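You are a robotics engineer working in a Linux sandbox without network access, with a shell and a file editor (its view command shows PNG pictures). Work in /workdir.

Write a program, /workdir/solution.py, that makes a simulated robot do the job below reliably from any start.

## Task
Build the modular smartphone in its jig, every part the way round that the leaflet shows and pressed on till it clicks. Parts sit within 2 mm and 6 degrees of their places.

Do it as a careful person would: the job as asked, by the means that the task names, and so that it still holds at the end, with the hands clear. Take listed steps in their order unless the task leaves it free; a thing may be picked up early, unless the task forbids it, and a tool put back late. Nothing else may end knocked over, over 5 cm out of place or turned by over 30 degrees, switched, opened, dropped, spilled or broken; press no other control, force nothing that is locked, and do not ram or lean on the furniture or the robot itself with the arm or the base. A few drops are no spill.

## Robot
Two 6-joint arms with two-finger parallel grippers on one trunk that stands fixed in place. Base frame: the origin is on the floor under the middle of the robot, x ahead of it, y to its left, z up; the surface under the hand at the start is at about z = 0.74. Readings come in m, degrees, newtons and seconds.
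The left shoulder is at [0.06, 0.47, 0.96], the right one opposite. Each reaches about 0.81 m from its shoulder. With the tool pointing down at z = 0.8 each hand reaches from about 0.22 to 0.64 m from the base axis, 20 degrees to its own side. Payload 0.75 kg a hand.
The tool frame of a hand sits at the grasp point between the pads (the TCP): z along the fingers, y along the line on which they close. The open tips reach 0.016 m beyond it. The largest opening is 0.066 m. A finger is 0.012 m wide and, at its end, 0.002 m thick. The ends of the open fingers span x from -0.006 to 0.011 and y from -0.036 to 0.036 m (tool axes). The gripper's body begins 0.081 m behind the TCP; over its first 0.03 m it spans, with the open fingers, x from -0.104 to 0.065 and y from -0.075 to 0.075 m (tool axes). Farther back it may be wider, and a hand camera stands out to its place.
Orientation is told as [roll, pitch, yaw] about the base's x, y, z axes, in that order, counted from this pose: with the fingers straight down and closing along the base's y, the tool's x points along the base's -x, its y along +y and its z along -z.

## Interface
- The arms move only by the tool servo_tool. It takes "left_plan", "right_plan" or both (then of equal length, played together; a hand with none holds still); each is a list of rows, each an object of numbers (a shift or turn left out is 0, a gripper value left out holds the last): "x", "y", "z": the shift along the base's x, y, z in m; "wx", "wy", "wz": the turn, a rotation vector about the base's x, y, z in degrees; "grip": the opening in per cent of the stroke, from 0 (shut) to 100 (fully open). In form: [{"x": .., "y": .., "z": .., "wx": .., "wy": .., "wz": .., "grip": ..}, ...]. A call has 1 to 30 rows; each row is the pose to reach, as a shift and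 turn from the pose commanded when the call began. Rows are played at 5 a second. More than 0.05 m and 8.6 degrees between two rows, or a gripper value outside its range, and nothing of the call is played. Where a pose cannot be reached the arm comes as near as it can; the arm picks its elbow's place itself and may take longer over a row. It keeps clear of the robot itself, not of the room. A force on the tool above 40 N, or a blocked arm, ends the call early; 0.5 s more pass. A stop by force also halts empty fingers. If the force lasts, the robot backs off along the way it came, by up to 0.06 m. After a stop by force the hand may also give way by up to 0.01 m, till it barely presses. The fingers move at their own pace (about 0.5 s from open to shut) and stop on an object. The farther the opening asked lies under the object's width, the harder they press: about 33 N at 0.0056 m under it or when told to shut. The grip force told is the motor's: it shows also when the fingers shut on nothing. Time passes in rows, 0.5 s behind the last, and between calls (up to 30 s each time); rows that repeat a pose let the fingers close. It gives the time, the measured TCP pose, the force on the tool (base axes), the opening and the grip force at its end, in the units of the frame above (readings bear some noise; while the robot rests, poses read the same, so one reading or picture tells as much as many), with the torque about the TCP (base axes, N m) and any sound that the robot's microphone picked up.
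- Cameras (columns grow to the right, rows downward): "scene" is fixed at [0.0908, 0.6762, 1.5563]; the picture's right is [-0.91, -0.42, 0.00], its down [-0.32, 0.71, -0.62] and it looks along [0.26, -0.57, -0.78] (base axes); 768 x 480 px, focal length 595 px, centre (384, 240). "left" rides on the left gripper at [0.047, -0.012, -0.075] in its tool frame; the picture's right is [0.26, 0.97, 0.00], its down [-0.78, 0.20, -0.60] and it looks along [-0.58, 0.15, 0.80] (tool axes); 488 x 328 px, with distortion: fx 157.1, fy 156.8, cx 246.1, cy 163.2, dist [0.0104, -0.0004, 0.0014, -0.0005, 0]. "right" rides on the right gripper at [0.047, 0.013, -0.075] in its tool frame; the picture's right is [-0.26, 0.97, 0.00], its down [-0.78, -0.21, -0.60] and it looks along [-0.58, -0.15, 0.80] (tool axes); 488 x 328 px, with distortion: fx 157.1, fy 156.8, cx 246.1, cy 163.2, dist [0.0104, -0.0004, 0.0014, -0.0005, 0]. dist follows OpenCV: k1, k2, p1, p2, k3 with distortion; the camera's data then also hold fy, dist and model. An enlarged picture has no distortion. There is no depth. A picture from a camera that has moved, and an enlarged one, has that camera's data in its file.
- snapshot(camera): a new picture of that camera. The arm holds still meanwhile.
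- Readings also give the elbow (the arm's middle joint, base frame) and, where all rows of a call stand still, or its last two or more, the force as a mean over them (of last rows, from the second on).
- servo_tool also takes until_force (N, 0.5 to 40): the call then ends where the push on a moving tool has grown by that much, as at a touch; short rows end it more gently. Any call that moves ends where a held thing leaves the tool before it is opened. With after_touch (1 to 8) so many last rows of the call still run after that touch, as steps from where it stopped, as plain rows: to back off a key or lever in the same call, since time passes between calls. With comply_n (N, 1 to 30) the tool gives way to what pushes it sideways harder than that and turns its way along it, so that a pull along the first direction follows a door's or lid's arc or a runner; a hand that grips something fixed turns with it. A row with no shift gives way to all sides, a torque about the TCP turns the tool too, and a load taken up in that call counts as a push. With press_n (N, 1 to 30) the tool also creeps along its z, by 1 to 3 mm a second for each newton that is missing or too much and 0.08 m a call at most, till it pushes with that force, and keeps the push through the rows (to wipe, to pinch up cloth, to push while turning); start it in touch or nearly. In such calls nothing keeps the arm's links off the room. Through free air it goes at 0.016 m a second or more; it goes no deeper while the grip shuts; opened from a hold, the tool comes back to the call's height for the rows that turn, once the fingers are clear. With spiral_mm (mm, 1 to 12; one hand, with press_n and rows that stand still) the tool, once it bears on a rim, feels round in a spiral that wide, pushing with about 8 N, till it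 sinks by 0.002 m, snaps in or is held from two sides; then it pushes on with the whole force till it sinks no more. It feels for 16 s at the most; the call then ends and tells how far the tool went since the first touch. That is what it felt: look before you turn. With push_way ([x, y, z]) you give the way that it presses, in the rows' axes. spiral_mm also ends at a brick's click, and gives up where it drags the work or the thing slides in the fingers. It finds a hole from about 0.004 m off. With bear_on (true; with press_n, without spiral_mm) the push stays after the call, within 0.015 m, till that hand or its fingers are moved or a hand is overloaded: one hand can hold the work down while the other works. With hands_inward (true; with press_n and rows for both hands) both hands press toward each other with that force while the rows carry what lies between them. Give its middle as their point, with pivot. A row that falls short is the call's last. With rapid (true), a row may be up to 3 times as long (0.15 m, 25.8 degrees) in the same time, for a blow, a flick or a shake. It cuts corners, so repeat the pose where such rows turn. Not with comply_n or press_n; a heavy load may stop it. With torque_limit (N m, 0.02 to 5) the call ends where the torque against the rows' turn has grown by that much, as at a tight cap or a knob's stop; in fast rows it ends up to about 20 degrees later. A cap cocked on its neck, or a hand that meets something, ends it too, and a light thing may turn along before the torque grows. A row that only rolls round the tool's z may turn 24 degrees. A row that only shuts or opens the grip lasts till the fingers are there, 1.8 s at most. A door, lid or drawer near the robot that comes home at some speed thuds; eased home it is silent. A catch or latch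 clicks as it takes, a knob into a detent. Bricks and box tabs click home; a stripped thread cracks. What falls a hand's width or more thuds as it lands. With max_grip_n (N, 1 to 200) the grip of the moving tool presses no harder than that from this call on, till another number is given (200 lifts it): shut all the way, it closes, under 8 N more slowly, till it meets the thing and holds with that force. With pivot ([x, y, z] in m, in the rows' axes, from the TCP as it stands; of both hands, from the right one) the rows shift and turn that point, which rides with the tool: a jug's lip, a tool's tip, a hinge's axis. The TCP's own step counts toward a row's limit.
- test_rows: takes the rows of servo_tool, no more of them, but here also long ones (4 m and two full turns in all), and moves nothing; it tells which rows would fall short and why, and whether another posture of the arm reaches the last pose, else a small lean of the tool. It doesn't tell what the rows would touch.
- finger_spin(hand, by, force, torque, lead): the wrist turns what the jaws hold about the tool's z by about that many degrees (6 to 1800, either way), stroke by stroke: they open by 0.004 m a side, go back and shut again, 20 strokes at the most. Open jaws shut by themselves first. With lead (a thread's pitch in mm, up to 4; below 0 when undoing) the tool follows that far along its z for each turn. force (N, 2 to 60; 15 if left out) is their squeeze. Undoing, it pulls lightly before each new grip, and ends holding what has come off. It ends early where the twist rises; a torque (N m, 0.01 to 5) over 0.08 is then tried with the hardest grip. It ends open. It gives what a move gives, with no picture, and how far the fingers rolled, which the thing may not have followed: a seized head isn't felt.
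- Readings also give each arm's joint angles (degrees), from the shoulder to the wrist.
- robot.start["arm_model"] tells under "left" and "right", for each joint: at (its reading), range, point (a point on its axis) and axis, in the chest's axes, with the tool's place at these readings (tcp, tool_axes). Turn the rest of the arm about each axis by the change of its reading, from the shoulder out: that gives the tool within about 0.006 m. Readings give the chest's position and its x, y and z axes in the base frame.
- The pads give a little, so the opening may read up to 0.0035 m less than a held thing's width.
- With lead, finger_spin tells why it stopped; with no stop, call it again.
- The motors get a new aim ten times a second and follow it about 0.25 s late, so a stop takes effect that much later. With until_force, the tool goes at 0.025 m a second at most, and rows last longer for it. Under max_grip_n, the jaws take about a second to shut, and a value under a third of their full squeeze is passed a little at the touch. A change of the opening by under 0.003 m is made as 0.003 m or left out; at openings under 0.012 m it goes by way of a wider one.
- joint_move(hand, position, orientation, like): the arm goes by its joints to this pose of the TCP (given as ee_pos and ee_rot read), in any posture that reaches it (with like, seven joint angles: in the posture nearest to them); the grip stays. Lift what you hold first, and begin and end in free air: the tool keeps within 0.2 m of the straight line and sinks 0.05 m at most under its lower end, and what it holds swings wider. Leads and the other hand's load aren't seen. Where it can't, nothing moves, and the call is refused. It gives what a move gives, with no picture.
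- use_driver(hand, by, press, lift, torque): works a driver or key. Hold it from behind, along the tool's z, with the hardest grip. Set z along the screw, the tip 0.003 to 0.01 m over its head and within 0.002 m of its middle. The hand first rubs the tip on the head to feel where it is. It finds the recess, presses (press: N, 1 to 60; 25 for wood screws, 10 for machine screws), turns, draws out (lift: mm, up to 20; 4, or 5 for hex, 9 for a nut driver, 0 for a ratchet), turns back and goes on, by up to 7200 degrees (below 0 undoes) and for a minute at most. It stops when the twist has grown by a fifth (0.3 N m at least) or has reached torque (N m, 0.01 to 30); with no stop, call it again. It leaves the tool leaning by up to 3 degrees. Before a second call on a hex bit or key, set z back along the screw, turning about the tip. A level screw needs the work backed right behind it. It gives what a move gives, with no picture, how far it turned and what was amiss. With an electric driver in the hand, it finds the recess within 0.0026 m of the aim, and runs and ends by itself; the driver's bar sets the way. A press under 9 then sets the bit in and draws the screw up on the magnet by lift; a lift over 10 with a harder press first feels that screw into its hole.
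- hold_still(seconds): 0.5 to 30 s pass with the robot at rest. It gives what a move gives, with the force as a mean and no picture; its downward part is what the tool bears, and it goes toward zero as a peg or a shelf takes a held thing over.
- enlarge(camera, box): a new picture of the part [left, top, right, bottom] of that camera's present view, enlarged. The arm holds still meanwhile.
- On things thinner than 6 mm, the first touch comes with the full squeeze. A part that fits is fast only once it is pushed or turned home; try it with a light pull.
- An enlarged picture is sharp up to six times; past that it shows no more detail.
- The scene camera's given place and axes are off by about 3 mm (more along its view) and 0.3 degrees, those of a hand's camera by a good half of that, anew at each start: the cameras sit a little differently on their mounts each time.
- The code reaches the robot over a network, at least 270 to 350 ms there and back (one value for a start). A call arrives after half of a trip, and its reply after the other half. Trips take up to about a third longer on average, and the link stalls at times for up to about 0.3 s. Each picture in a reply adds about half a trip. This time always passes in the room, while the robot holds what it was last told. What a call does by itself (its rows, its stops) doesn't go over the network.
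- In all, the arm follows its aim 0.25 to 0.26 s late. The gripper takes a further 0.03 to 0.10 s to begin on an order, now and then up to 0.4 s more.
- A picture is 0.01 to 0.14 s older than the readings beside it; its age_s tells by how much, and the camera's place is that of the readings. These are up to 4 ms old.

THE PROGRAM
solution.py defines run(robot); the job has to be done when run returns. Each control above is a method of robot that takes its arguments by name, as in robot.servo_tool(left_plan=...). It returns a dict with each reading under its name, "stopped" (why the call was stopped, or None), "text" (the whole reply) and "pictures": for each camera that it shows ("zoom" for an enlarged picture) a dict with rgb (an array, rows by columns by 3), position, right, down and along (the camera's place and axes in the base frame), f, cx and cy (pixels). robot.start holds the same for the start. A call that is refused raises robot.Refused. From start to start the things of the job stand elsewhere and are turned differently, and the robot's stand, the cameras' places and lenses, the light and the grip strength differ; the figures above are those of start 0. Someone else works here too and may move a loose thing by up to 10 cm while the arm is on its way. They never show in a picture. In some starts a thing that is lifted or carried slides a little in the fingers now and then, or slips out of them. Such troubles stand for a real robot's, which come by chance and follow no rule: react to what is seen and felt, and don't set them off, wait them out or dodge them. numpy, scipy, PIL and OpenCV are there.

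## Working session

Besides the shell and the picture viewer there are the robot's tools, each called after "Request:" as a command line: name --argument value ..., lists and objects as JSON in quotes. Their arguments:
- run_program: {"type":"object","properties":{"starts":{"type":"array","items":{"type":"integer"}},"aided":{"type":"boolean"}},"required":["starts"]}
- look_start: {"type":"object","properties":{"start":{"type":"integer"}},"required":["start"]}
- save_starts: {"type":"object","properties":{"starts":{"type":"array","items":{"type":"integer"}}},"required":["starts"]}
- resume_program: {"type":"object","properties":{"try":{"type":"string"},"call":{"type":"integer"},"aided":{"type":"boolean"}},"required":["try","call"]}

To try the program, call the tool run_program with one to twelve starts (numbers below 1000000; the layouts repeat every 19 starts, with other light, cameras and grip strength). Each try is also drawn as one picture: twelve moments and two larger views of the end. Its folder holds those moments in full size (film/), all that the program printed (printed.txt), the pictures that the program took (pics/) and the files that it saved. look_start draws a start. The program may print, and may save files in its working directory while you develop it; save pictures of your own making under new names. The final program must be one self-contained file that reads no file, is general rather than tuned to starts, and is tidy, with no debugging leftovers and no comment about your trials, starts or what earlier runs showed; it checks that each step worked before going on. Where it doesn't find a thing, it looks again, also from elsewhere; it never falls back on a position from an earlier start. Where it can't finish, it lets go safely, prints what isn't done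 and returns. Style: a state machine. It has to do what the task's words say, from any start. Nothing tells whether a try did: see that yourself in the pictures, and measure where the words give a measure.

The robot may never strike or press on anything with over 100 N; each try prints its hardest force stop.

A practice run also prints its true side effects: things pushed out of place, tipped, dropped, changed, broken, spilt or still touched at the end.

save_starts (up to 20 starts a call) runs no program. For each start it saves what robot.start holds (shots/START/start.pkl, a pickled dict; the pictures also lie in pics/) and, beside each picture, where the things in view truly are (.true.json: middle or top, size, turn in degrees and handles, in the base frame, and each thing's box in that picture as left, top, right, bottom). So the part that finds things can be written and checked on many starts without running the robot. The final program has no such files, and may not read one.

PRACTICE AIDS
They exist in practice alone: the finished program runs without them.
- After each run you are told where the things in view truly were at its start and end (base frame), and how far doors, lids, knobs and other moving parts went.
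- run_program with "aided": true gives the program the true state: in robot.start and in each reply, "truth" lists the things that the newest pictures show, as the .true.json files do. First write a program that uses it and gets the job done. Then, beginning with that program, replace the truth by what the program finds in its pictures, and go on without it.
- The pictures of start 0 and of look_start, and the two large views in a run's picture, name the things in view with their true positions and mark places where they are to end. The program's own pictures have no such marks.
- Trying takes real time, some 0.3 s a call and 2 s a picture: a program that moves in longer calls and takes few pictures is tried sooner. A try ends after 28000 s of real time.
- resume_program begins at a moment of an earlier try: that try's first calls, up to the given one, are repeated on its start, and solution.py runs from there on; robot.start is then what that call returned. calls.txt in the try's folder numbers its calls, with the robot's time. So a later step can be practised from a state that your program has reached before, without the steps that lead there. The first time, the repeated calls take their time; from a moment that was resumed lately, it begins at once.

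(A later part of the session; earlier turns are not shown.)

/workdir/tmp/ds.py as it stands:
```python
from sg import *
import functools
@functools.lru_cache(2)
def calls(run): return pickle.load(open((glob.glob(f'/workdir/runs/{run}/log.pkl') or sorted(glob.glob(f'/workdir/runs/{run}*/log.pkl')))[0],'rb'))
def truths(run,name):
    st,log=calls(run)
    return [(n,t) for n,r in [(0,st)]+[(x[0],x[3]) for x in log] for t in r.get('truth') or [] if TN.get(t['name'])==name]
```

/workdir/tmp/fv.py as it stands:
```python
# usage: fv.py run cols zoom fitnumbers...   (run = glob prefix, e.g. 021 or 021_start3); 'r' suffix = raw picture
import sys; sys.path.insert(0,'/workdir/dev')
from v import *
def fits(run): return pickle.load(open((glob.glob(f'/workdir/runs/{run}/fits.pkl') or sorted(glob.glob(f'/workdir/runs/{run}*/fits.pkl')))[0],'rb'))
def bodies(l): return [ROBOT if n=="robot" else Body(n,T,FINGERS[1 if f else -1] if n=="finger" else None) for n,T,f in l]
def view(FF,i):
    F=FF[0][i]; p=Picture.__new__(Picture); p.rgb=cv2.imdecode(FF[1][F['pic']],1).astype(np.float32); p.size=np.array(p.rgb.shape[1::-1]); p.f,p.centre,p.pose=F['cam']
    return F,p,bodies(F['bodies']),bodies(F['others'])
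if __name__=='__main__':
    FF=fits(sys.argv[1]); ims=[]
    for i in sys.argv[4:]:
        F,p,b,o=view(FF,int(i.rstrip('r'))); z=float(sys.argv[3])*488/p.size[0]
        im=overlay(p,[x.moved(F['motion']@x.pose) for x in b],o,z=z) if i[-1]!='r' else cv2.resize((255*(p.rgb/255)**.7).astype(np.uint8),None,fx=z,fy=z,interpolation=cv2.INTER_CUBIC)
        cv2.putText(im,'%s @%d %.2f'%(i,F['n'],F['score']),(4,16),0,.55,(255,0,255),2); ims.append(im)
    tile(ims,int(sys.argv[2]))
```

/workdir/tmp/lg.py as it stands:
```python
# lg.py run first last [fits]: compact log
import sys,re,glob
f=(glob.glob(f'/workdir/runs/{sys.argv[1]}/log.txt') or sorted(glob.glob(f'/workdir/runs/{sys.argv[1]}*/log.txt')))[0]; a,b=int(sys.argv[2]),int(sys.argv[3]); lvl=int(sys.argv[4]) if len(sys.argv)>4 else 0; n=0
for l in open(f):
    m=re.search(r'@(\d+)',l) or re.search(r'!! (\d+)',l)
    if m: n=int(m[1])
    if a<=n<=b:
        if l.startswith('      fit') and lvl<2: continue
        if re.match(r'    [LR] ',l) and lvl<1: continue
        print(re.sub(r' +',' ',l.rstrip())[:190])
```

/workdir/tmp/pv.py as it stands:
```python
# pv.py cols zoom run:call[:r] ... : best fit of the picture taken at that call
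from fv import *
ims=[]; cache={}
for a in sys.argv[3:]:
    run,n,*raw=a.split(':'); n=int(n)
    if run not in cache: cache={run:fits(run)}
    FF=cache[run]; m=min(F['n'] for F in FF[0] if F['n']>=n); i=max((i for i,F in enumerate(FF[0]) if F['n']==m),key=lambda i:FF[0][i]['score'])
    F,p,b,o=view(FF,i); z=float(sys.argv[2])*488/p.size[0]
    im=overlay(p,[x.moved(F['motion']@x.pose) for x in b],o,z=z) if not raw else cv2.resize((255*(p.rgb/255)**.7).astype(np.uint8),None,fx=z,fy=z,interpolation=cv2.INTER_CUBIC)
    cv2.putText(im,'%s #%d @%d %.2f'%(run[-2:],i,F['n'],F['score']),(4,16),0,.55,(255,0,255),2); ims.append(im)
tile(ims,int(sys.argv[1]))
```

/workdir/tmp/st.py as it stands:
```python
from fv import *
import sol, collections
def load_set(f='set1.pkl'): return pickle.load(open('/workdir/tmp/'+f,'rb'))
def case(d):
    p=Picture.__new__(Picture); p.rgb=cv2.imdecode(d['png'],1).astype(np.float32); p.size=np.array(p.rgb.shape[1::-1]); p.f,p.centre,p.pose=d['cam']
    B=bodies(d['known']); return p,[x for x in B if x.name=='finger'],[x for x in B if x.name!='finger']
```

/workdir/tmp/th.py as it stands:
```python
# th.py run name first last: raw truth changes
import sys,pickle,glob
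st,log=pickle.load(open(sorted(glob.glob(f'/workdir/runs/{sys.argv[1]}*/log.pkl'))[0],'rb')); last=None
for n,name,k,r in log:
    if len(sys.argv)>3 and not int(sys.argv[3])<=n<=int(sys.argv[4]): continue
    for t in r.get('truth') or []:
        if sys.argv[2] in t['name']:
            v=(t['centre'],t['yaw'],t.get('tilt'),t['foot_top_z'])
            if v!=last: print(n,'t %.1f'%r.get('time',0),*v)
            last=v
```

View /workdir/tmp/a.png

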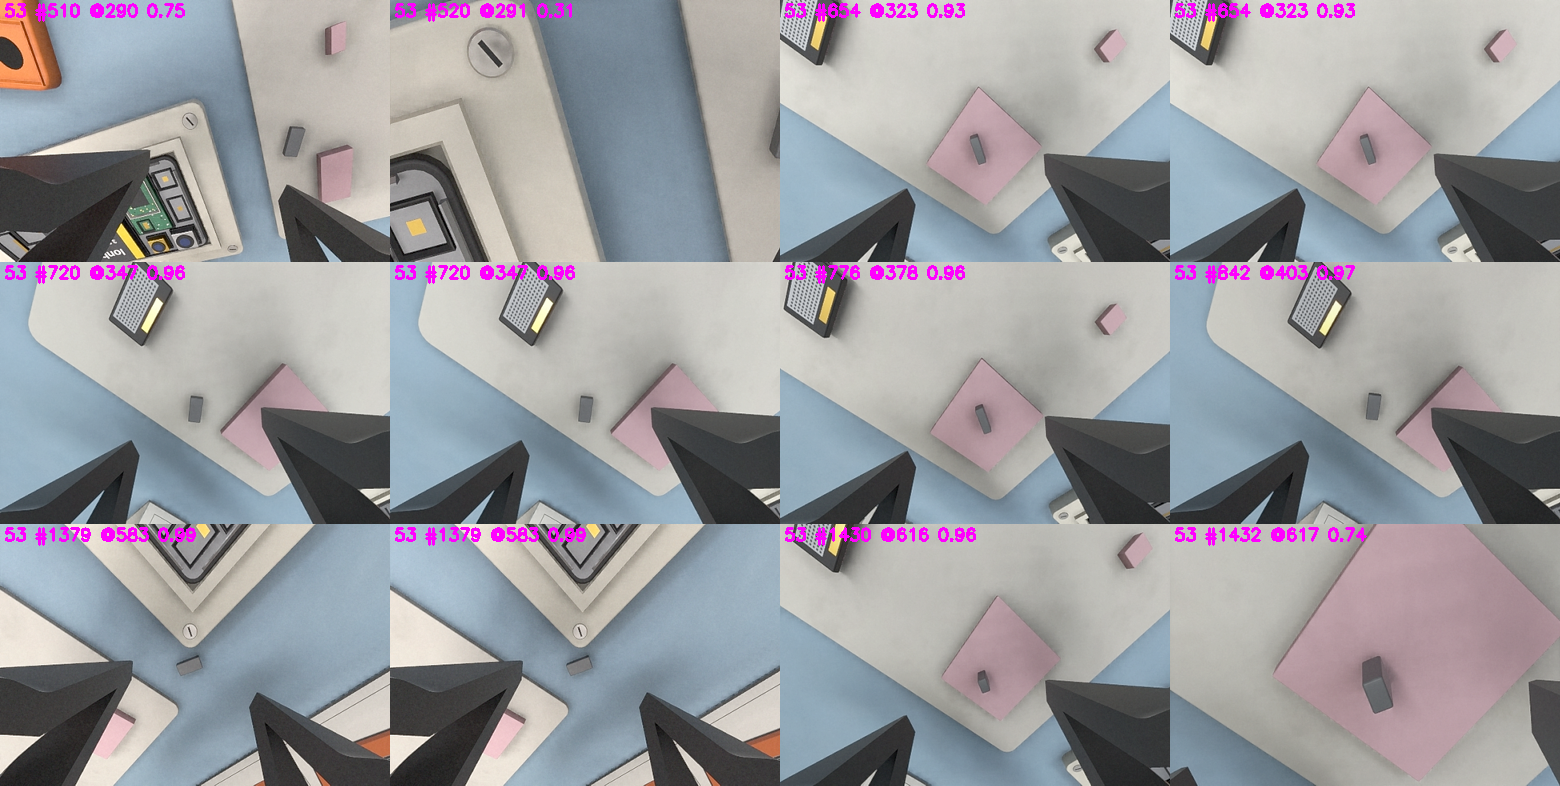

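```bash
cd /workdir; grep "DROP" runs/036_start22/log.txt; python tmp/lg.py 036_start22 150 2600 | grep -v "^== \(plan\|recover\|pick\|release\|inspect\)" | sed 's/TROUBLE /T /' | cut -c1-150 | awk '/silver|DROP|route|T /' | sed -n 1,44p; echo; python tmp/lg.py 036_start22 700 2600 | grep  "earpiece\|route" | grep -v "^== \(plan\|recover\|pick\|release\|inspect\)" | cut -c1-150 | tail -24
```

```text
DROP battery [ 310.04 -246.83  792.73]
DROP logic board [432.24 292.24 791.04]
DROP silver camera [384.41  93.65 789.7 ]
DROP gold camera [407.92 299.48 791.36]
 route left tilt 0 width 15.0 + 15 cost 0.3 seat from [320.87 -11.13 752. ] yaw -86 tilt 0
DROP silver camera [384.41 93.65 789.7 ]
== find ['silver camera'] @173 t=401
 route right tilt 36 width 15.0 + 4 cost 46.1 turn [398.74 -16.75 759.5 ] lean 90 hand 54 from [350.96 56.37 745.42] yaw -88 tilt 180
 T the hand doesn't come to its place
== find ['silver camera'] @192 t=456
 route left tilt 4 width 15.0 + 15 cost 46.7 rest [391.26 -17.29 758.08] lean 180 hand 4 from [350.34 56.33 745.4 ] yaw -88 tilt 180
== set_down ['silver camera'] @209 t=503
 route right tilt 43 width 15.0 + 15 cost 44.4 turn [398.09 -16.8 759.47] lean 85 hand 51 from [390.99 -16.93 756.99] yaw 4 tilt 179
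== turn ['silver camera'] @242 t=577
== find ['silver camera'] @249 t=598
 route left tilt 36 width 15.0 + 15 cost 44.5 turn [398.74 -16.75 759.5 ] lean 90 hand 54 from [659.28 416. 746.05] yaw 77 tilt 180
== missed ['silver camera'] @485 t=1348
== find ['silver camera'] @485 t=1348
 route left tilt 44 width 15.0 + 15 cost 14.9 turn [409.4 -77.5 746.18] lean 15 hand 31 from [ 408.48 -125.64 764.28] yaw 4 tilt 90
 T the fingers didn't close on the part
== survey ['silver camera'] @666 t=1890
 route right tilt 32 width 15.0 + 15 cost 15.8 turn [349.23 52.86 742.57] lean 20 hand 38 from [ 407.65 -119.37 764.25] yaw 4 tilt 90
 T the fingers didn't close on the part
== find ['silver camera'] @692 t=1974
 route right tilt 28 width 15.0 + 15 cost 16.9 turn [241. 72.78 742.79] lean 20 hand 42 from [ 405.86 -128.82 764.19] yaw -147 tilt 90
 route left tilt 42 width 15.0 + 15 cost 15.6 turn [421.4 -87.81 746.55] lean 15 hand 35 from [ 408.08 -128.18 755.16] yaw 179 tilt 91
== missed ['silver camera'] @888 t=2596
== find ['silver camera'] @888 t=2596
 route right tilt 28 width 15.0 + 15 cost 17.0 turn [241. 72.78 742.79] lean 20 hand 42 from [ 405.76 -129.22 764.01] yaw -176 tilt 90
 T the fingers didn't close on the part
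== find ['silver camera'] @927 t=2691
 route right tilt 1 width 5.260000000000003 + 15 cost 17.5 rest [380.73 -89.77 751.74] lean 90 hand 0 from [ 406.57 -128.18 764.44] yaw -176 tilt 91
 route right tilt 16 width 15.0 + 15 cost 23.7 rest [ 371.78 -125.42 751.74] lean 90 hand 4 from [ 411.66 -130.28 753.94] yaw -176 tilt 102
 route right tilt 16 width 15.0 + 15 cost 24.1 rest [385.07 -84.97 751.74] lean 90 hand 12 from [ 412.45 -127.89 753.43] yaw -176 tilt 86
== missed ['silver camera'] @1134 t=3318
== find ['silver camera'] @1134 t=3318
 route right tilt 0 width 5.260000000000003 + 15 cost 17.5 rest [380.73 -89.77 751.74] lean 90 hand 0 from [ 408.23 -127.65 764.12] yaw -176 tilt 90
== missed ['silver camera'] @1337 t=3905
== find ['silver camera'] @1337 t=3905
 route left tilt 20 width 15.0 + 15 cost 16.8 turn [392.26 -17.52 755.75] lean 30 hand 40 from [413.93 147.94 771.15] yaw -101 tilt 90
== missed ['silver camera'] @1537 t=4501
== find ['silver camera'] @1537 t=4501
 route left tilt 20 width 15.0 + 15 cost 16.9 turn [392.26 -17.52 755.75] lean 30 hand 40 from [414.06 130.79 771.01] yaw -164 tilt 90
== missed ['silver camera'] @1757 t=5173
== find ['silver camera'] @1757 t=5173
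 route left tilt 27 width 15.0 + 15 cost 15.5 turn [403.71 -17.56 754.79] lean 20 hand 42 from [400.74 143.41 770.91] yaw -6 tilt 89
 T the fingers didn't close on the part
== survey ['silver camera'] @1988 t=5883

 route right tilt 28 width 15.0 + 15 cost 16.9 turn [241. 72.78 742.79] lean 20 hand 42 from [ 405.86 -128.82 764.19] yaw -147 tilt 90
 route left tilt 42 width 15.0 + 15 cost 15.6 turn [421.4 -87.81 746.55] lean 15 hand 35 from [ 408.08 -128.18 755.16] yaw 179 tilt 91
 route right tilt 28 width 15.0 + 15 cost 17.0 turn [241. 72.78 742.79] lean 20 hand 42 from [ 405.76 -129.22 764.01] yaw -176 tilt 90
 route right tilt 1 width 5.260000000000003 + 15 cost 17.5 rest [380.73 -89.77 751.74] lean 90 hand 0 from [ 406.57 -128.18 764.44] yaw -176 tilt 91
 route right tilt 16 width 15.0 + 15 cost 23.7 rest [ 371.78 -125.42 751.74] lean 90 hand 4 from [ 411.66 -130.28 753.94] yaw -176 tilt 102
 route right tilt 16 width 15.0 + 15 cost 24.1 rest [385.07 -84.97 751.74] lean 90 hand 12 from [ 412.45 -127.89 753.43] yaw -176 tilt 86
 route right tilt 0 width 5.260000000000003 + 15 cost 17.5 rest [380.73 -89.77 751.74] lean 90 hand 0 from [ 408.23 -127.65 764.12] yaw -176 tilt 90
 route left tilt 20 width 15.0 + 15 cost 16.8 turn [392.26 -17.52 755.75] lean 30 hand 40 from [413.93 147.94 771.15] yaw -101 tilt 90
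 route left tilt 20 width 15.0 + 15 cost 16.9 turn [392.26 -17.52 755.75] lean 30 hand 40 from [414.06 130.79 771.01] yaw -164 tilt 90
 route left tilt 27 width 15.0 + 15 cost 15.5 turn [403.71 -17.56 754.79] lean 20 hand 42 from [400.74 143.41 770.91] yaw -6 tilt 89
 route left tilt 28 width 15.0 + 15 cost 16.9 turn [403.71 -17.61 754.79] lean 20 hand 42 from [401.05 143.44 777.62] yaw 94 tilt 90
 route left tilt 0 width 5.260000000000003 + 15 cost 17.6 rest [426.11 259.99 747.5 ] lean 90 hand 0 from [400.75 143.73 770.81] yaw -82 tilt 90
 route right tilt 0 width 5.260000000000003 + 15 cost 17.5 rest [346.89 -46.5 751.74] lean 90 hand 0 from [395.79 -18.29 759.55] yaw -118 tilt 90
 route right tilt 44 width 15.0 + 15 cost 14.8 turn [343.37 52.58 741.94] lean 15 hand 31 from [346.91 -44.99 751.73] yaw 164 tilt 90
 route left tilt 4 width 15.0 + 15 cost 0.5 seat from [340.1 47.97 739.75] yaw 63 tilt 0
 route left tilt 0 width 12.0 + 15 cost 0.3 seat from [369.45 414.72 752. ] yaw -75 tilt 0
 route left tilt 0 width 12.0 + 15 cost 0.3 seat from [407.29 299.25 739.6 ] yaw -86 tilt 0
 route left tilt 0 width 16.0 + 15 cost 0.3 seat from [380.04 355.45 752. ] yaw -75 tilt 0
```

```bash
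cd /workdir; n=$(grep -B3 "DROP speaker" runs/036_start6/log.txt | grep -o "@[0-9]*" | tail -1 | tr -d @); python tmp/lg.py 036_start6 $n 2400 | grep -v "^== \(plan\|recover\|pick\|release\|inspect\)" | sed 's/TROUBLE /T /' | cut -c1-150 | head -50;  python tmp/th.py 036_start6 speaker $n 2400 | head -20
```

```text
DROP speaker [423.74 -66.17 793.16]
== find ['speaker'] @730 t=1534
 route left tilt 32 width 28.0 + 9 cost 20.4 turn [ 365.62 -181.49 747.17] lean 15 hand 43 from [423.53 -69.71 749.03] yaw -159 tilt 90
 T the fingers didn't close on the part
== find ['speaker'] @939 t=2325
 route right tilt 40 width 28.0 + 15 cost 14.6 turn [509.66 -90.96 742.33] lean 15 hand 35 from [421.97 -72.82 749.02] yaw 64 tilt 90
== missed ['speaker'] @1140 t=3100
== find ['speaker'] @1140 t=3100
 route left tilt 36 width 18.0 + 15 cost 14.5 turn [ 365.58 -161.4 746.72] lean 10 hand 44 from [417.22 -72.37 753.98] yaw -180 tilt 90
 T the hand doesn't come to its place
== survey ['speaker'] @1334 t=3801
 route right tilt 12 width 4.620000000000006 + 15 cost 17.7 rest [ 360.47 -203.17 758.24] lean 90 hand 8 from [412.45 -73.03 754.4 ] yaw -177 tilt 101
 T the fingers didn't close on the part
== find ['speaker'] @1359 t=3876
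 route right tilt 16 width 28.0 + 15 cost 20.0 rest [ 323.69 -128.78 753.24] lean 90 hand 16 from [421.85 -69.24 748.93] yaw 64 tilt 90
 route right tilt 8 width 4.6200000000000045 + 4 cost 34.9 rest [ 363.19 -180.88 753.24] lean 90 hand 12 from [420.03 -70.1 747.84] yaw -145 tilt 98
 route right tilt 16 width 28.0 + 15 cost 20.5 rest [ 323.69 -128.78 753.24] lean 90 hand 16 from [421.51 -69.01 749.05] yaw -88 tilt 90
 T the fingers didn't close on the part
== find ['speaker'] @1561 t=4603
 route right tilt 0 width 18.0 + 15 cost 17.1 rest [275.29 -83.38 754. ] lean 90 hand 0 from [416.84 -74.47 753.95] yaw -12 tilt 90
 route left tilt 38 width 18.0 + 15 cost 16.2 turn [ 365.58 -161.27 746.67] lean 10 hand 40 from [417.03 -76.05 753.38] yaw 0 tilt 88
== missed ['speaker'] @1752 t=5326
== find ['speaker'] @1752 t=5326
 route left tilt 32 width 28.0 + 15 cost 21.3 turn [ 365.62 -181.36 747.17] lean 15 hand 43 from [422.26 -69.46 749.03] yaw -10 tilt 90
 T the fingers didn't close on the part
== survey ['speaker'] @1943 t=6028
 route right tilt 6 width 4.6200000000000045 + 15 cost 17.6 rest [ 366.47 -183.17 753.24] lean 90 hand 4 from [421.62 -68.5 759.18] yaw -62 tilt 96
 route right tilt 12 width 4.6200000000000045 + 15 cost 18.0 rest [ 357.59 -169.75 753.24] lean 90 hand 4 from [421.6 -68. 761.76] yaw -38 tilt 99
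 route right tilt 4 width 4.6200000000000045 + 15 cost 17.5 rest [ 366.47 -183.17 753.24] lean 90 hand 4 from [421.83 -69.02 758.5 ] yaw -6 tilt 91
 T the fingers didn't close on the part
== find ['speaker'] @1978 t=6139
 T the part isn't found
== find ['speaker'] @2162 t=6830
 T the part isn't found
== give_up ['speaker'] @2351 t=7532
== finish ['speaker'] @2351 t=7532
727 t 1528.6 [0.419, -0.062, 0.794] -90.0 1 [0.791, 0.797]
728 t 1530.4 [0.42, -0.064, 0.749] 87.0 113 [0.74, 0.759]
938 t 2320.8 [0.419, -0.063, 0.749] 90.0 116 [0.74, 0.759]
939 t 2325.1 [0.418, -0.064, 0.749] 90.0 116 [0.74, 0.759]
```

```bash
cd /workdir; python tmp/th.py 036_start22 "silver cam" 240 2100 | head; python tmp/lg.py 036_start22 242 256 1 | cut -c1-140; cd tmp; python pv.py 4 0.8 036_start22:247:r 036_start22:251:r 036_start22:252:r 036_start22:252 036_start6:732:r 036_start6:733:r 036_start6:733 036_start6:736:r
```

```text
240 t 574.3 [0.39, -0.016, 0.756] -176.0 180 [0.752, 0.759]
241 t 577.2 [0.389, -0.016, 0.765] -175.0 179 [0.761, 0.768]
242 t 0.0 [0.389, -0.016, 0.765] -176.0 179 [0.761, 0.768]
243 t 584.7 [0.395, -0.021, 0.776] -85.0 86 [0.768, 0.784]
244 t 586.3 [0.396, -0.021, 0.776] -85.0 86 [0.768, 0.784]
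245 t 589.1 [0.397, -0.017, 0.763] -85.0 86 [0.756, 0.771]
246 t 592.0 [0.397, -0.016, 0.76] -85.0 85 [0.752, 0.768]
248 t 594.9 [0.397, -0.016, 0.759] -85.0 90 [0.752, 0.767]
== turn ['silver camera'] @242 t=577
 R travel @244 (2) [-0.55 -3.35 -2.85 0.09 -0.27 -0.44] Fz 0.5 open 13.9 r 563
 R settle @245 (1) [ 0.68 0.06 0.65 -0.1 -0.35 -0.03] Fz 0.2 open 13.9 r 566
 R land @246 (1) [ 0.6 1.64 3.95 0.52 -0.9 0.02] Fz 7.5 open 13.9 r 567
 R ease_off @247 (1) [398.56 -14.93 759.31] Fz -2.0 open 13.9 r 567
 R grip @248 (1) [398.74 -14.04 759.12] Fz -1.8 open 22.8 r 568
== find ['silver camera'] @249 t=598
 R travel @250 (1) [0.87 2.24 2.62 0.39 0.1 0.1 ] Fz -1.0 open 66.0 r 571
 R travel @253 (1) [-2.19 -1.89 -4.2 -0.46 0.24 -0.18] Fz -0.4 open 66.0 r 566
 R travel @256 (1) [ 0.69 0.54 -0.36 0.1 -0.22 0.2 ] Fz -0.7 open 66.0 r 564
```

View /workdir/tmp/a.png

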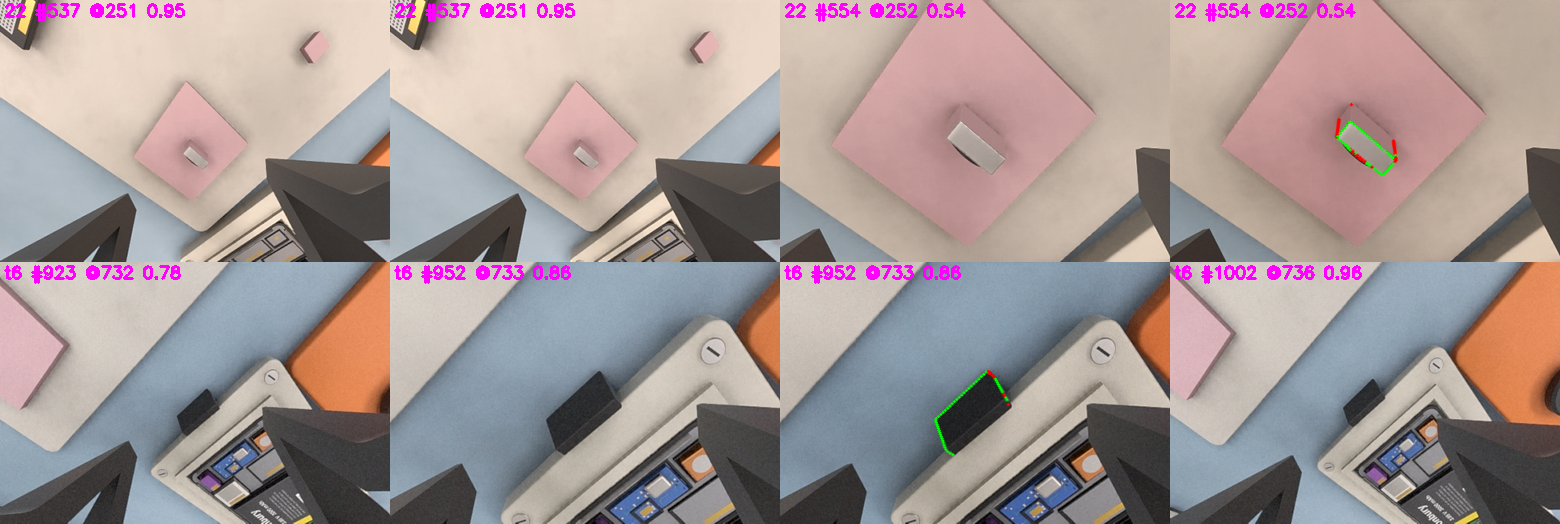

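```bash
cd /workdir/tmp; cat mkset.py; echo ---; cat gs.py; echo ---; cat gr.py; echo ---; cat gv.py; echo ---; cat fv.py; ls -la set*.pkl; ls -la ../runs/036*/fits.pkl
```

```text
# mkset.py out runs...: pictures taken while looking for parts, with the truth in the program's frame
from ds import *
import re, collections
out=[]
for run in sys.argv[2:]:
    L=open(f'/workdir/runs/{run}/log.txt').read().split('\n'); FF=fits(run); st0,log=calls(run)
    st=[re.match(r"== (\w+) \['(.*)'\] @(\d+)",l) for l in L if l.startswith('== ')]; st=[(m[1],m[2],int(m[3])) for m in st if m]
    byn=collections.defaultdict(list)
    for i,F in enumerate(FF[0]): byn[F['n']].append(i)
    T={}; TR={}
    for n,r in [(0,st0)]+[(x[0],x[3]) for x in log]:
        for t in r.get('truth') or []:
            if t['name'] in TN: T[TN[t['name']]]=t
        TR[n]=dict(T)
    cnt=collections.Counter()
    for k,(s,name,n0) in enumerate(st[:-1]):
        if s not in('find','pick'): continue
        for n in range(n0+1,st[k+1][2]+1):
            if not byn[n] or name not in TR[n]: continue
            F0=FF[0][byn[n][0]]; b0=F0['bodies'][0][0]
            if F0['cam'][2][2,3]>1200: continue
            wide=b0 in LANDMARKS
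            if not wide and b0!=name: continue
            kind='wide' if wide else 'close' if s=='find' else 'pick'
            if s=='pick' and (wide or tuple(F0['doubt']) in (IN_THE_FINGERS,ON_ITS_POST)): continue
            i=max(byn[n],key=lambda i:FF[0][i]['score']) if kind!='close' else byn[n][0]
            F=FF[0][i]; f,c,cam=F['cam']
            if wide and F['score']<.45: continue
            known=(F['bodies'] if wide else [])+F['others']
            if wide: cam=inverse(F['motion'])@cam
            t=TR[n][name]; c3=1e3*np.array(t['centre'])
            refs=[(np.linalg.norm(P[:2,3]-c3[:2]),P[:2,3]-1e3*np.array(TR[n][m]['centre'][:2])) for m,P,_ in known if m in TR[n] and m not in (name,'battery','back shell','flex strip')]
            refs=[r for r in refs if np.linalg.norm(r[1])<16]
            c3[:2]+=min(refs,key=lambda r:r[0])[1]
            p=Picture.__new__(Picture); p.size=np.array([488,327]); p.f,p.centre,p.pose=f,c,cam
            hand=[x for x in bodies(known) if x.name=='finger']
            pts=c3+np.array([(0,0,0),(4,0,0),(-4,0,0),(0,4,0),(0,-4,0)])
            vis=np.mean(p.shows(pts,8)&(Cast(p,p.project(pts)[0],hand).body<0)) if c3[2]<785 else 0
            near=p.shows(c3,-40)
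            label='pos' if vis==1 else 'neg' if not near else 'edge'
            key=(name,tuple((c3/8).round()) if label=='pos' else 0,t.get('tilt',0)//20 if label=='pos' else 0,kind,label)
            cnt[key]+=1
            if label=='edge' or cnt[key]>(2 if label=='pos' else 40) or label=='neg' and cnt[key]%8!=1: continue
            out.append(dict(run=run,n=n,name=name,kind=kind,label=label,png=FF[1][F['pic']],cam=(f,c,cam),known=[x for x in known if x[0]!=name],centre=c3,tilt=t.get('tilt',0),yaw=t.get('yaw'),fit=F['motion']@F['bodies'][0][1] if kind=='pick' else None,score=F['score']))
    del FF; calls.cache_clear()
pickle.dump(out,open(sys.argv[1],'wb')); print(collections.Counter((d['kind'],d['label']) for d in out))
---
# gs.py kind half: full sightings on the set
from gt import *
kind=sys.argv[1]; D=[(i,d) for i,d in enumerate(load_set(os.environ.get('SET','set1.pkl'))) if d['kind']==kind][int(sys.argv[2])::2]; out=[]; t=time.time()
for i,d in D:
    p,h,o=case(d); m,span=look(d,p,o)
    if d['label']=='pos' and np.abs(d['centre']-m)[:2].max()>span-2: continue
    Z=sorted(sightings(p,d['name'],m,span,h,o),key=lambda s:-s[0])
    out.append((i,d['name'],d['label'],d['tilt'],[(e,tilt_of(q.pose),off(p,q,d['centre']),q.pose) for e,q in Z]))
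pickle.dump(out,open(f'gs_{kind}{sys.argv[2]}.pkl','wb')); print('%.1f s each'%((time.time()-t)/len(out)))
---
import sys,pickle,numpy as np
np.set_printoptions(precision=2,suppress=True,linewidth=200)
R=sorted(sum([pickle.load(open(f'gs_{sys.argv[1]}{k}.pkl','rb')) for k in (0,1)],[]),key=lambda r:r[0])
good=[];neg=[]
for i,name,label,tilt,Z in R:
    if not Z: continue
    e,t,o,_=Z[0]; tol=8+8*(name in('battery','back shell','flex strip'))
    if label=='neg': neg.append((round(float(e),2),i,name[:4])); continue
    if o<tol and (abs(t-tilt)<20 or sys.argv[1]=='wide'): good.append((round(float(e),2),i,name[:4],tilt))
    else: print(i,name,tilt,' '.join('%.2f/%.0f/%.0f'%z[:3] for z in Z[:4]))
print('good',len(good),'of',sum(r[2]=='pos' for r in R),sorted(good)[:14]); print('neg',len(neg),sorted(neg)[::-1][:14])
---
# gv.py ids: picture with truth (magenta) and the best sightings
from gt import *
S=load_set(); ims=[]
for i in map(int,sys.argv[3:]):
    d=S[i]; p,h,o=case(d); m,span=look(d,p,o); Z=sorted(sightings(p,d['name'],m,span,h,o),key=lambda s:-s[0])
    im=overlay(p,[Z[0][1]],h+o,z=1); u=p.project(d['centre'])[0]; cv2.circle(im,(int(u[0]),int(u[1])),3,(255,0,255),-1)
    cv2.putText(im,'%d %s t%d e%.2f t%.0f'%(i,d['name'][:6],d['tilt'],Z[0][0],tilt_of(Z[0][1].pose)),(4,16),0,.5,(255,0,255),2); ims.append(im)
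    print(i,' '.join('%.2f/%.0f/%.0f'%(e,tilt_of(q.pose),off(p,q,d['centre'])) for e,q in Z[:7]))
tile(ims,3)
---
# usage: fv.py run cols zoom fitnumbers...   (run = glob prefix, e.g. 021 or 021_start3); 'r' suffix = raw picture
import sys; sys.path.insert(0,'/workdir/dev')
from v import *
def fits(run): return pickle.load(open((glob.glob(f'/workdir/runs/{run}/fits.pkl') or sorted(glob.glob(f'/workdir/runs/{run}*/fits.pkl')))[0],'rb'))
def bodies(l): return [ROBOT if n=="robot" else Body(n,T,FINGERS[1 if f else -1] if n=="finger" else None) for n,T,f in l]
def view(FF,i):
    F=FF[0][i]; p=Picture.__new__(Picture); p.rgb=cv2.imdecode(FF[1][F['pic']],1).astype(np.float32); p.size=np.array(p.rgb.shape[1::-1]); p.f,p.centre,p.pose=F['cam']
    return F,p,bodies(F['bodies']),bodies(F['others'])
if __name__=='__main__':
    FF=fits(sys.argv[1]); ims=[]
    for i in sys.argv[4:]:
        F,p,b,o=view(FF,int(i.rstrip('r'))); z=float(sys.argv[3])*488/p.size[0]
        im=overlay(p,[x.moved(F['motion']@x.pose) for x in b],o,z=z) if i[-1]!='r' else cv2.resize((255*(p.rgb/255)**.7).astype(np.uint8),None,fx=z,fy=z,interpolation=cv2.INTER_CUBIC)
        cv2.putText(im,'%s @%d %.2f'%(i,F['n'],F['score']),(4,16),0,.55,(255,0,255),2); ims.append(im)
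    tile(ims,int(sys.argv[2]))
-rw-r--r-- 1 agent agent 7865969 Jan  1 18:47 set1.pkl
-rw-r--r-- 1 agent agent  75229865 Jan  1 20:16 ../runs/036_start13/fits.pkl
-rw-r--r-- 1 agent agent 298692403 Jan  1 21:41 ../runs/036_start22/fits.pkl
-rw-r--r-- 1 agent agent  78700604 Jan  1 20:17 ../runs/036_start4/fits.pkl
-rw-r--r-- 1 agent agent 120160555 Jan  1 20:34 ../runs/036_start44/fits.pkl
-rw-r--r-- 1 agent agent  14255581 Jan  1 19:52 ../runs/036_start45/fits.pkl
-rw-r--r-- 1 agent agent  73995610 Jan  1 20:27 ../runs/036_start53/fits.pkl
-rw-r--r-- 1 agent agent  92688772 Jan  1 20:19 ../runs/036_start55/fits.pkl
-rw-r--r-- 1 agent agent 246276019 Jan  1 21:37 ../runs/036_start6/fits.pkl
```

```bash
cd /workdir/tmp; cat gt.py; time python mkset.py set2.pkl 036_start4 036_start44 036_start45 036_start53 036_start55 036_start22 036_start6 036_start13; (SET=set2.pkl python gs.py close 0 & sleep 3; SET=set2.pkl python gs.py close 1; wait); python gr.py close
```

```text
# gt.py kind part(0/1) [NAME=value...]: rank of the true place among the guesses
import os; os.environ['OMP_NUM_THREADS']=os.environ['OPENBLAS_NUM_THREADS']='1'
from st import *
cv2.setNumThreads(1)
for a in [a for a in sys.argv[3:] if "=" in a]: k,v=a.split('='); setattr(sol,k,float(v))
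kind=sys.argv[1]; D=[(i,d) for i,d in enumerate(load_set()) if d['kind']==kind and d['label']=='pos'][int(sys.argv[2])::2]
def look(d,p,o):
    if d['kind']=='wide':
        tip=np.mean([T[:3,3]+16*T[:3,2] for n,T,_ in d['known'] if n=='finger'],0); ax=[T[:3,2] for n,T,_ in d['known'] if n=='finger'][0]
        m=tip+ax*(750-tip[2])/ax[2]; return m,75
    ray=p.rays(p.size[None]/2.)[0]; place=p.pose[:3,3]+ray*(748-p.pose[2,3])/ray[2]
    if distance(place,[x for x in o if x.name=='jig'])<0: place=p.pose[:3,3]+ray*(762-p.pose[2,3])/ray[2]
    return place,8+.5*np.linalg.norm(SIZES[d['name']])
def off(p,part,c):
    e=p.pose[:3,3]; r=part.middle-e; return np.linalg.norm((e+r*(c[2]-e[2])/r[2]-c)[:2])
if __name__=='__main__':
  R=[];t=time.time()
  for i,d in D:
    p,h,o=case(d); m,span=look(d,p,o)
    if np.abs(d['centre']-m)[:2].max()>span-2: continue
    G=[(0,q) for q in guesses(p,d["name"],m,span,h+o)]; tol=4+.08*SIZES[d['name']].max()
    ok=[off(p,q,d['centre'])<tol for s,q in G]; places=[]
    for (s,q),k in zip(G,ok):
        if k: break
        if all(np.linalg.norm(q.middle-x)>10 for x in places): places.append(q.middle)
    R.append((i,len(places) if any(ok) else 99,G[ok.index(True)][0] if any(ok) else -9,G[ok.index(False)][0] if not all(ok) else -9))
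    if R[-1][1]: print(i,d['run'][2:],d['n'],d['name'],d['tilt'],d['centre'].round(),'rank %d true %.2f false %.2f'%R[-1][1:])
  R=np.array(R); print(len(R),'first',np.sum(R[:,1]==0),'top3',np.sum(R[:,1]<3),'true',np.percentile(R[:,2],[5,10,25,50]),'false',np.percentile(R[:,3],[50,75,90,100]),'%.1f s each'%((time.time()-t)/len(R)))
Counter({('pick', 'pos'): 252, ('close', 'pos'): 124, ('wide', 'pos'): 119, ('close', 'neg'): 16, ('wide', 'neg'): 14, ('pick', 'neg'): 4})
2.1 s each
2.3 s each
71 battery 15 0.63/167/6 0.45/16/4 0.33/167/6 -0.48/11/6
72 battery 15 0.60/167/6 0.46/16/4 0.34/167/6 -0.63/11/6
444 speaker 113 0.37/90/1 0.36/90/1 0.36/90/1 0.35/90/1
446 speaker 113 0.50/90/4 0.49/90/4 0.49/90/4 0.46/90/4
good 102 of 106 [(0.47, 381, 'silv', 90), (0.55, 135, 'chip', 90), (0.89, 100, 'earp', 90), (0.92, 316, 'vibr', 90), (1.0, 110, 'earp', 90), (1.06, 129, 'chip', 180), (1.07, 486, 'chip', 180), (1.15, 137, 'chip', 90), (1.2, 249, 'earp', 90), (1.21, 330, 'card', 180), (1.23, 490, 'chip', 90), (1.24, 231, 'earp', 90), (1.37, 195, 'gold', 3), (1.47, 263, 'earp', 180)]
neg 16 [(1.01, 102, 'earp'), (0.06, 386, 'silv'), (-0.28, 388, 'silv'), (-0.39, 384, 'silv'), (-0.43, 131, 'chip'), (-0.72, 448, 'spea'), (-1.03, 332, 'card'), (-1.41, 70, 'batt'), (-2.86, 450, 'spea'), (-2.9, 387, 'silv'), (-2.91, 389, 'silv'), (-2.92, 309, 'vibr'), (-2.95, 296, 'red '), (-3.08, 449, 'spea')]
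real	0m5.032s
user	0m4.086s
sys	0m0.871s
```

```bash
cd /workdir/tmp; sed -i "s/S=load_set(); ims/S=load_set(os.environ.get('SET','set1.pkl')); ims/" gv.py; SET=set2.pkl python gv.py close 0 71 444 446 381 135 100 316 102 129; grep -n "def load_set" -A3 st.py | head
```

```text
71 0.63/167/6 0.45/16/4 0.33/167/6 -0.48/11/6 -0.65/169/11 -0.66/16/6 -0.79/14/9
444 0.37/90/1 0.36/90/1 0.36/90/1 0.35/90/1 0.35/90/1 0.34/90/4 0.33/90/4
446 0.50/90/4 0.49/90/4 0.49/90/4 0.46/90/4 0.46/90/4 0.46/90/4 0.45/90/4
381 0.47/90/1 0.47/90/1 0.43/90/1 0.42/90/1 0.42/90/1 -0.44/180/4 -0.45/180/4
135 0.55/91/3 0.55/91/3 0.54/90/3 0.53/89/3 0.49/90/3 0.49/89/3 0.48/89/3
100 0.89/90/2 0.87/90/0 0.76/90/1 0.74/90/2 0.66/90/0 0.58/90/2 0.53/180/1
316 0.92/90/1 0.92/90/1 0.91/90/1 0.88/90/1 0.88/90/1 0.62/90/1 0.62/90/1
102 1.01/162/103 0.09/90/103 0.03/90/127 -0.14/87/101 -0.35/90/110 -0.36/90/107 -0.38/90/104
129 1.06/180/3 1.06/180/3 1.06/180/3 0.62/90/7 0.44/159/5 0.39/180/5 -0.01/0/3
3:def load_set(f='set1.pkl'): return pickle.load(open('/workdir/tmp/'+f,'rb'))
4-def case(d):
5-    p=Picture.__new__(Picture); p.rgb=cv2.imdecode(d['png'],1).astype(np.float32); p.size=np.array(p.rgb.shape[1::-1]); p.f,p.centre,p.pose=d['cam']
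6-    B=bodies(d['known']); return p,[x for x in B if x.name=='finger'],[x for x in B if x.name!='finger']
```

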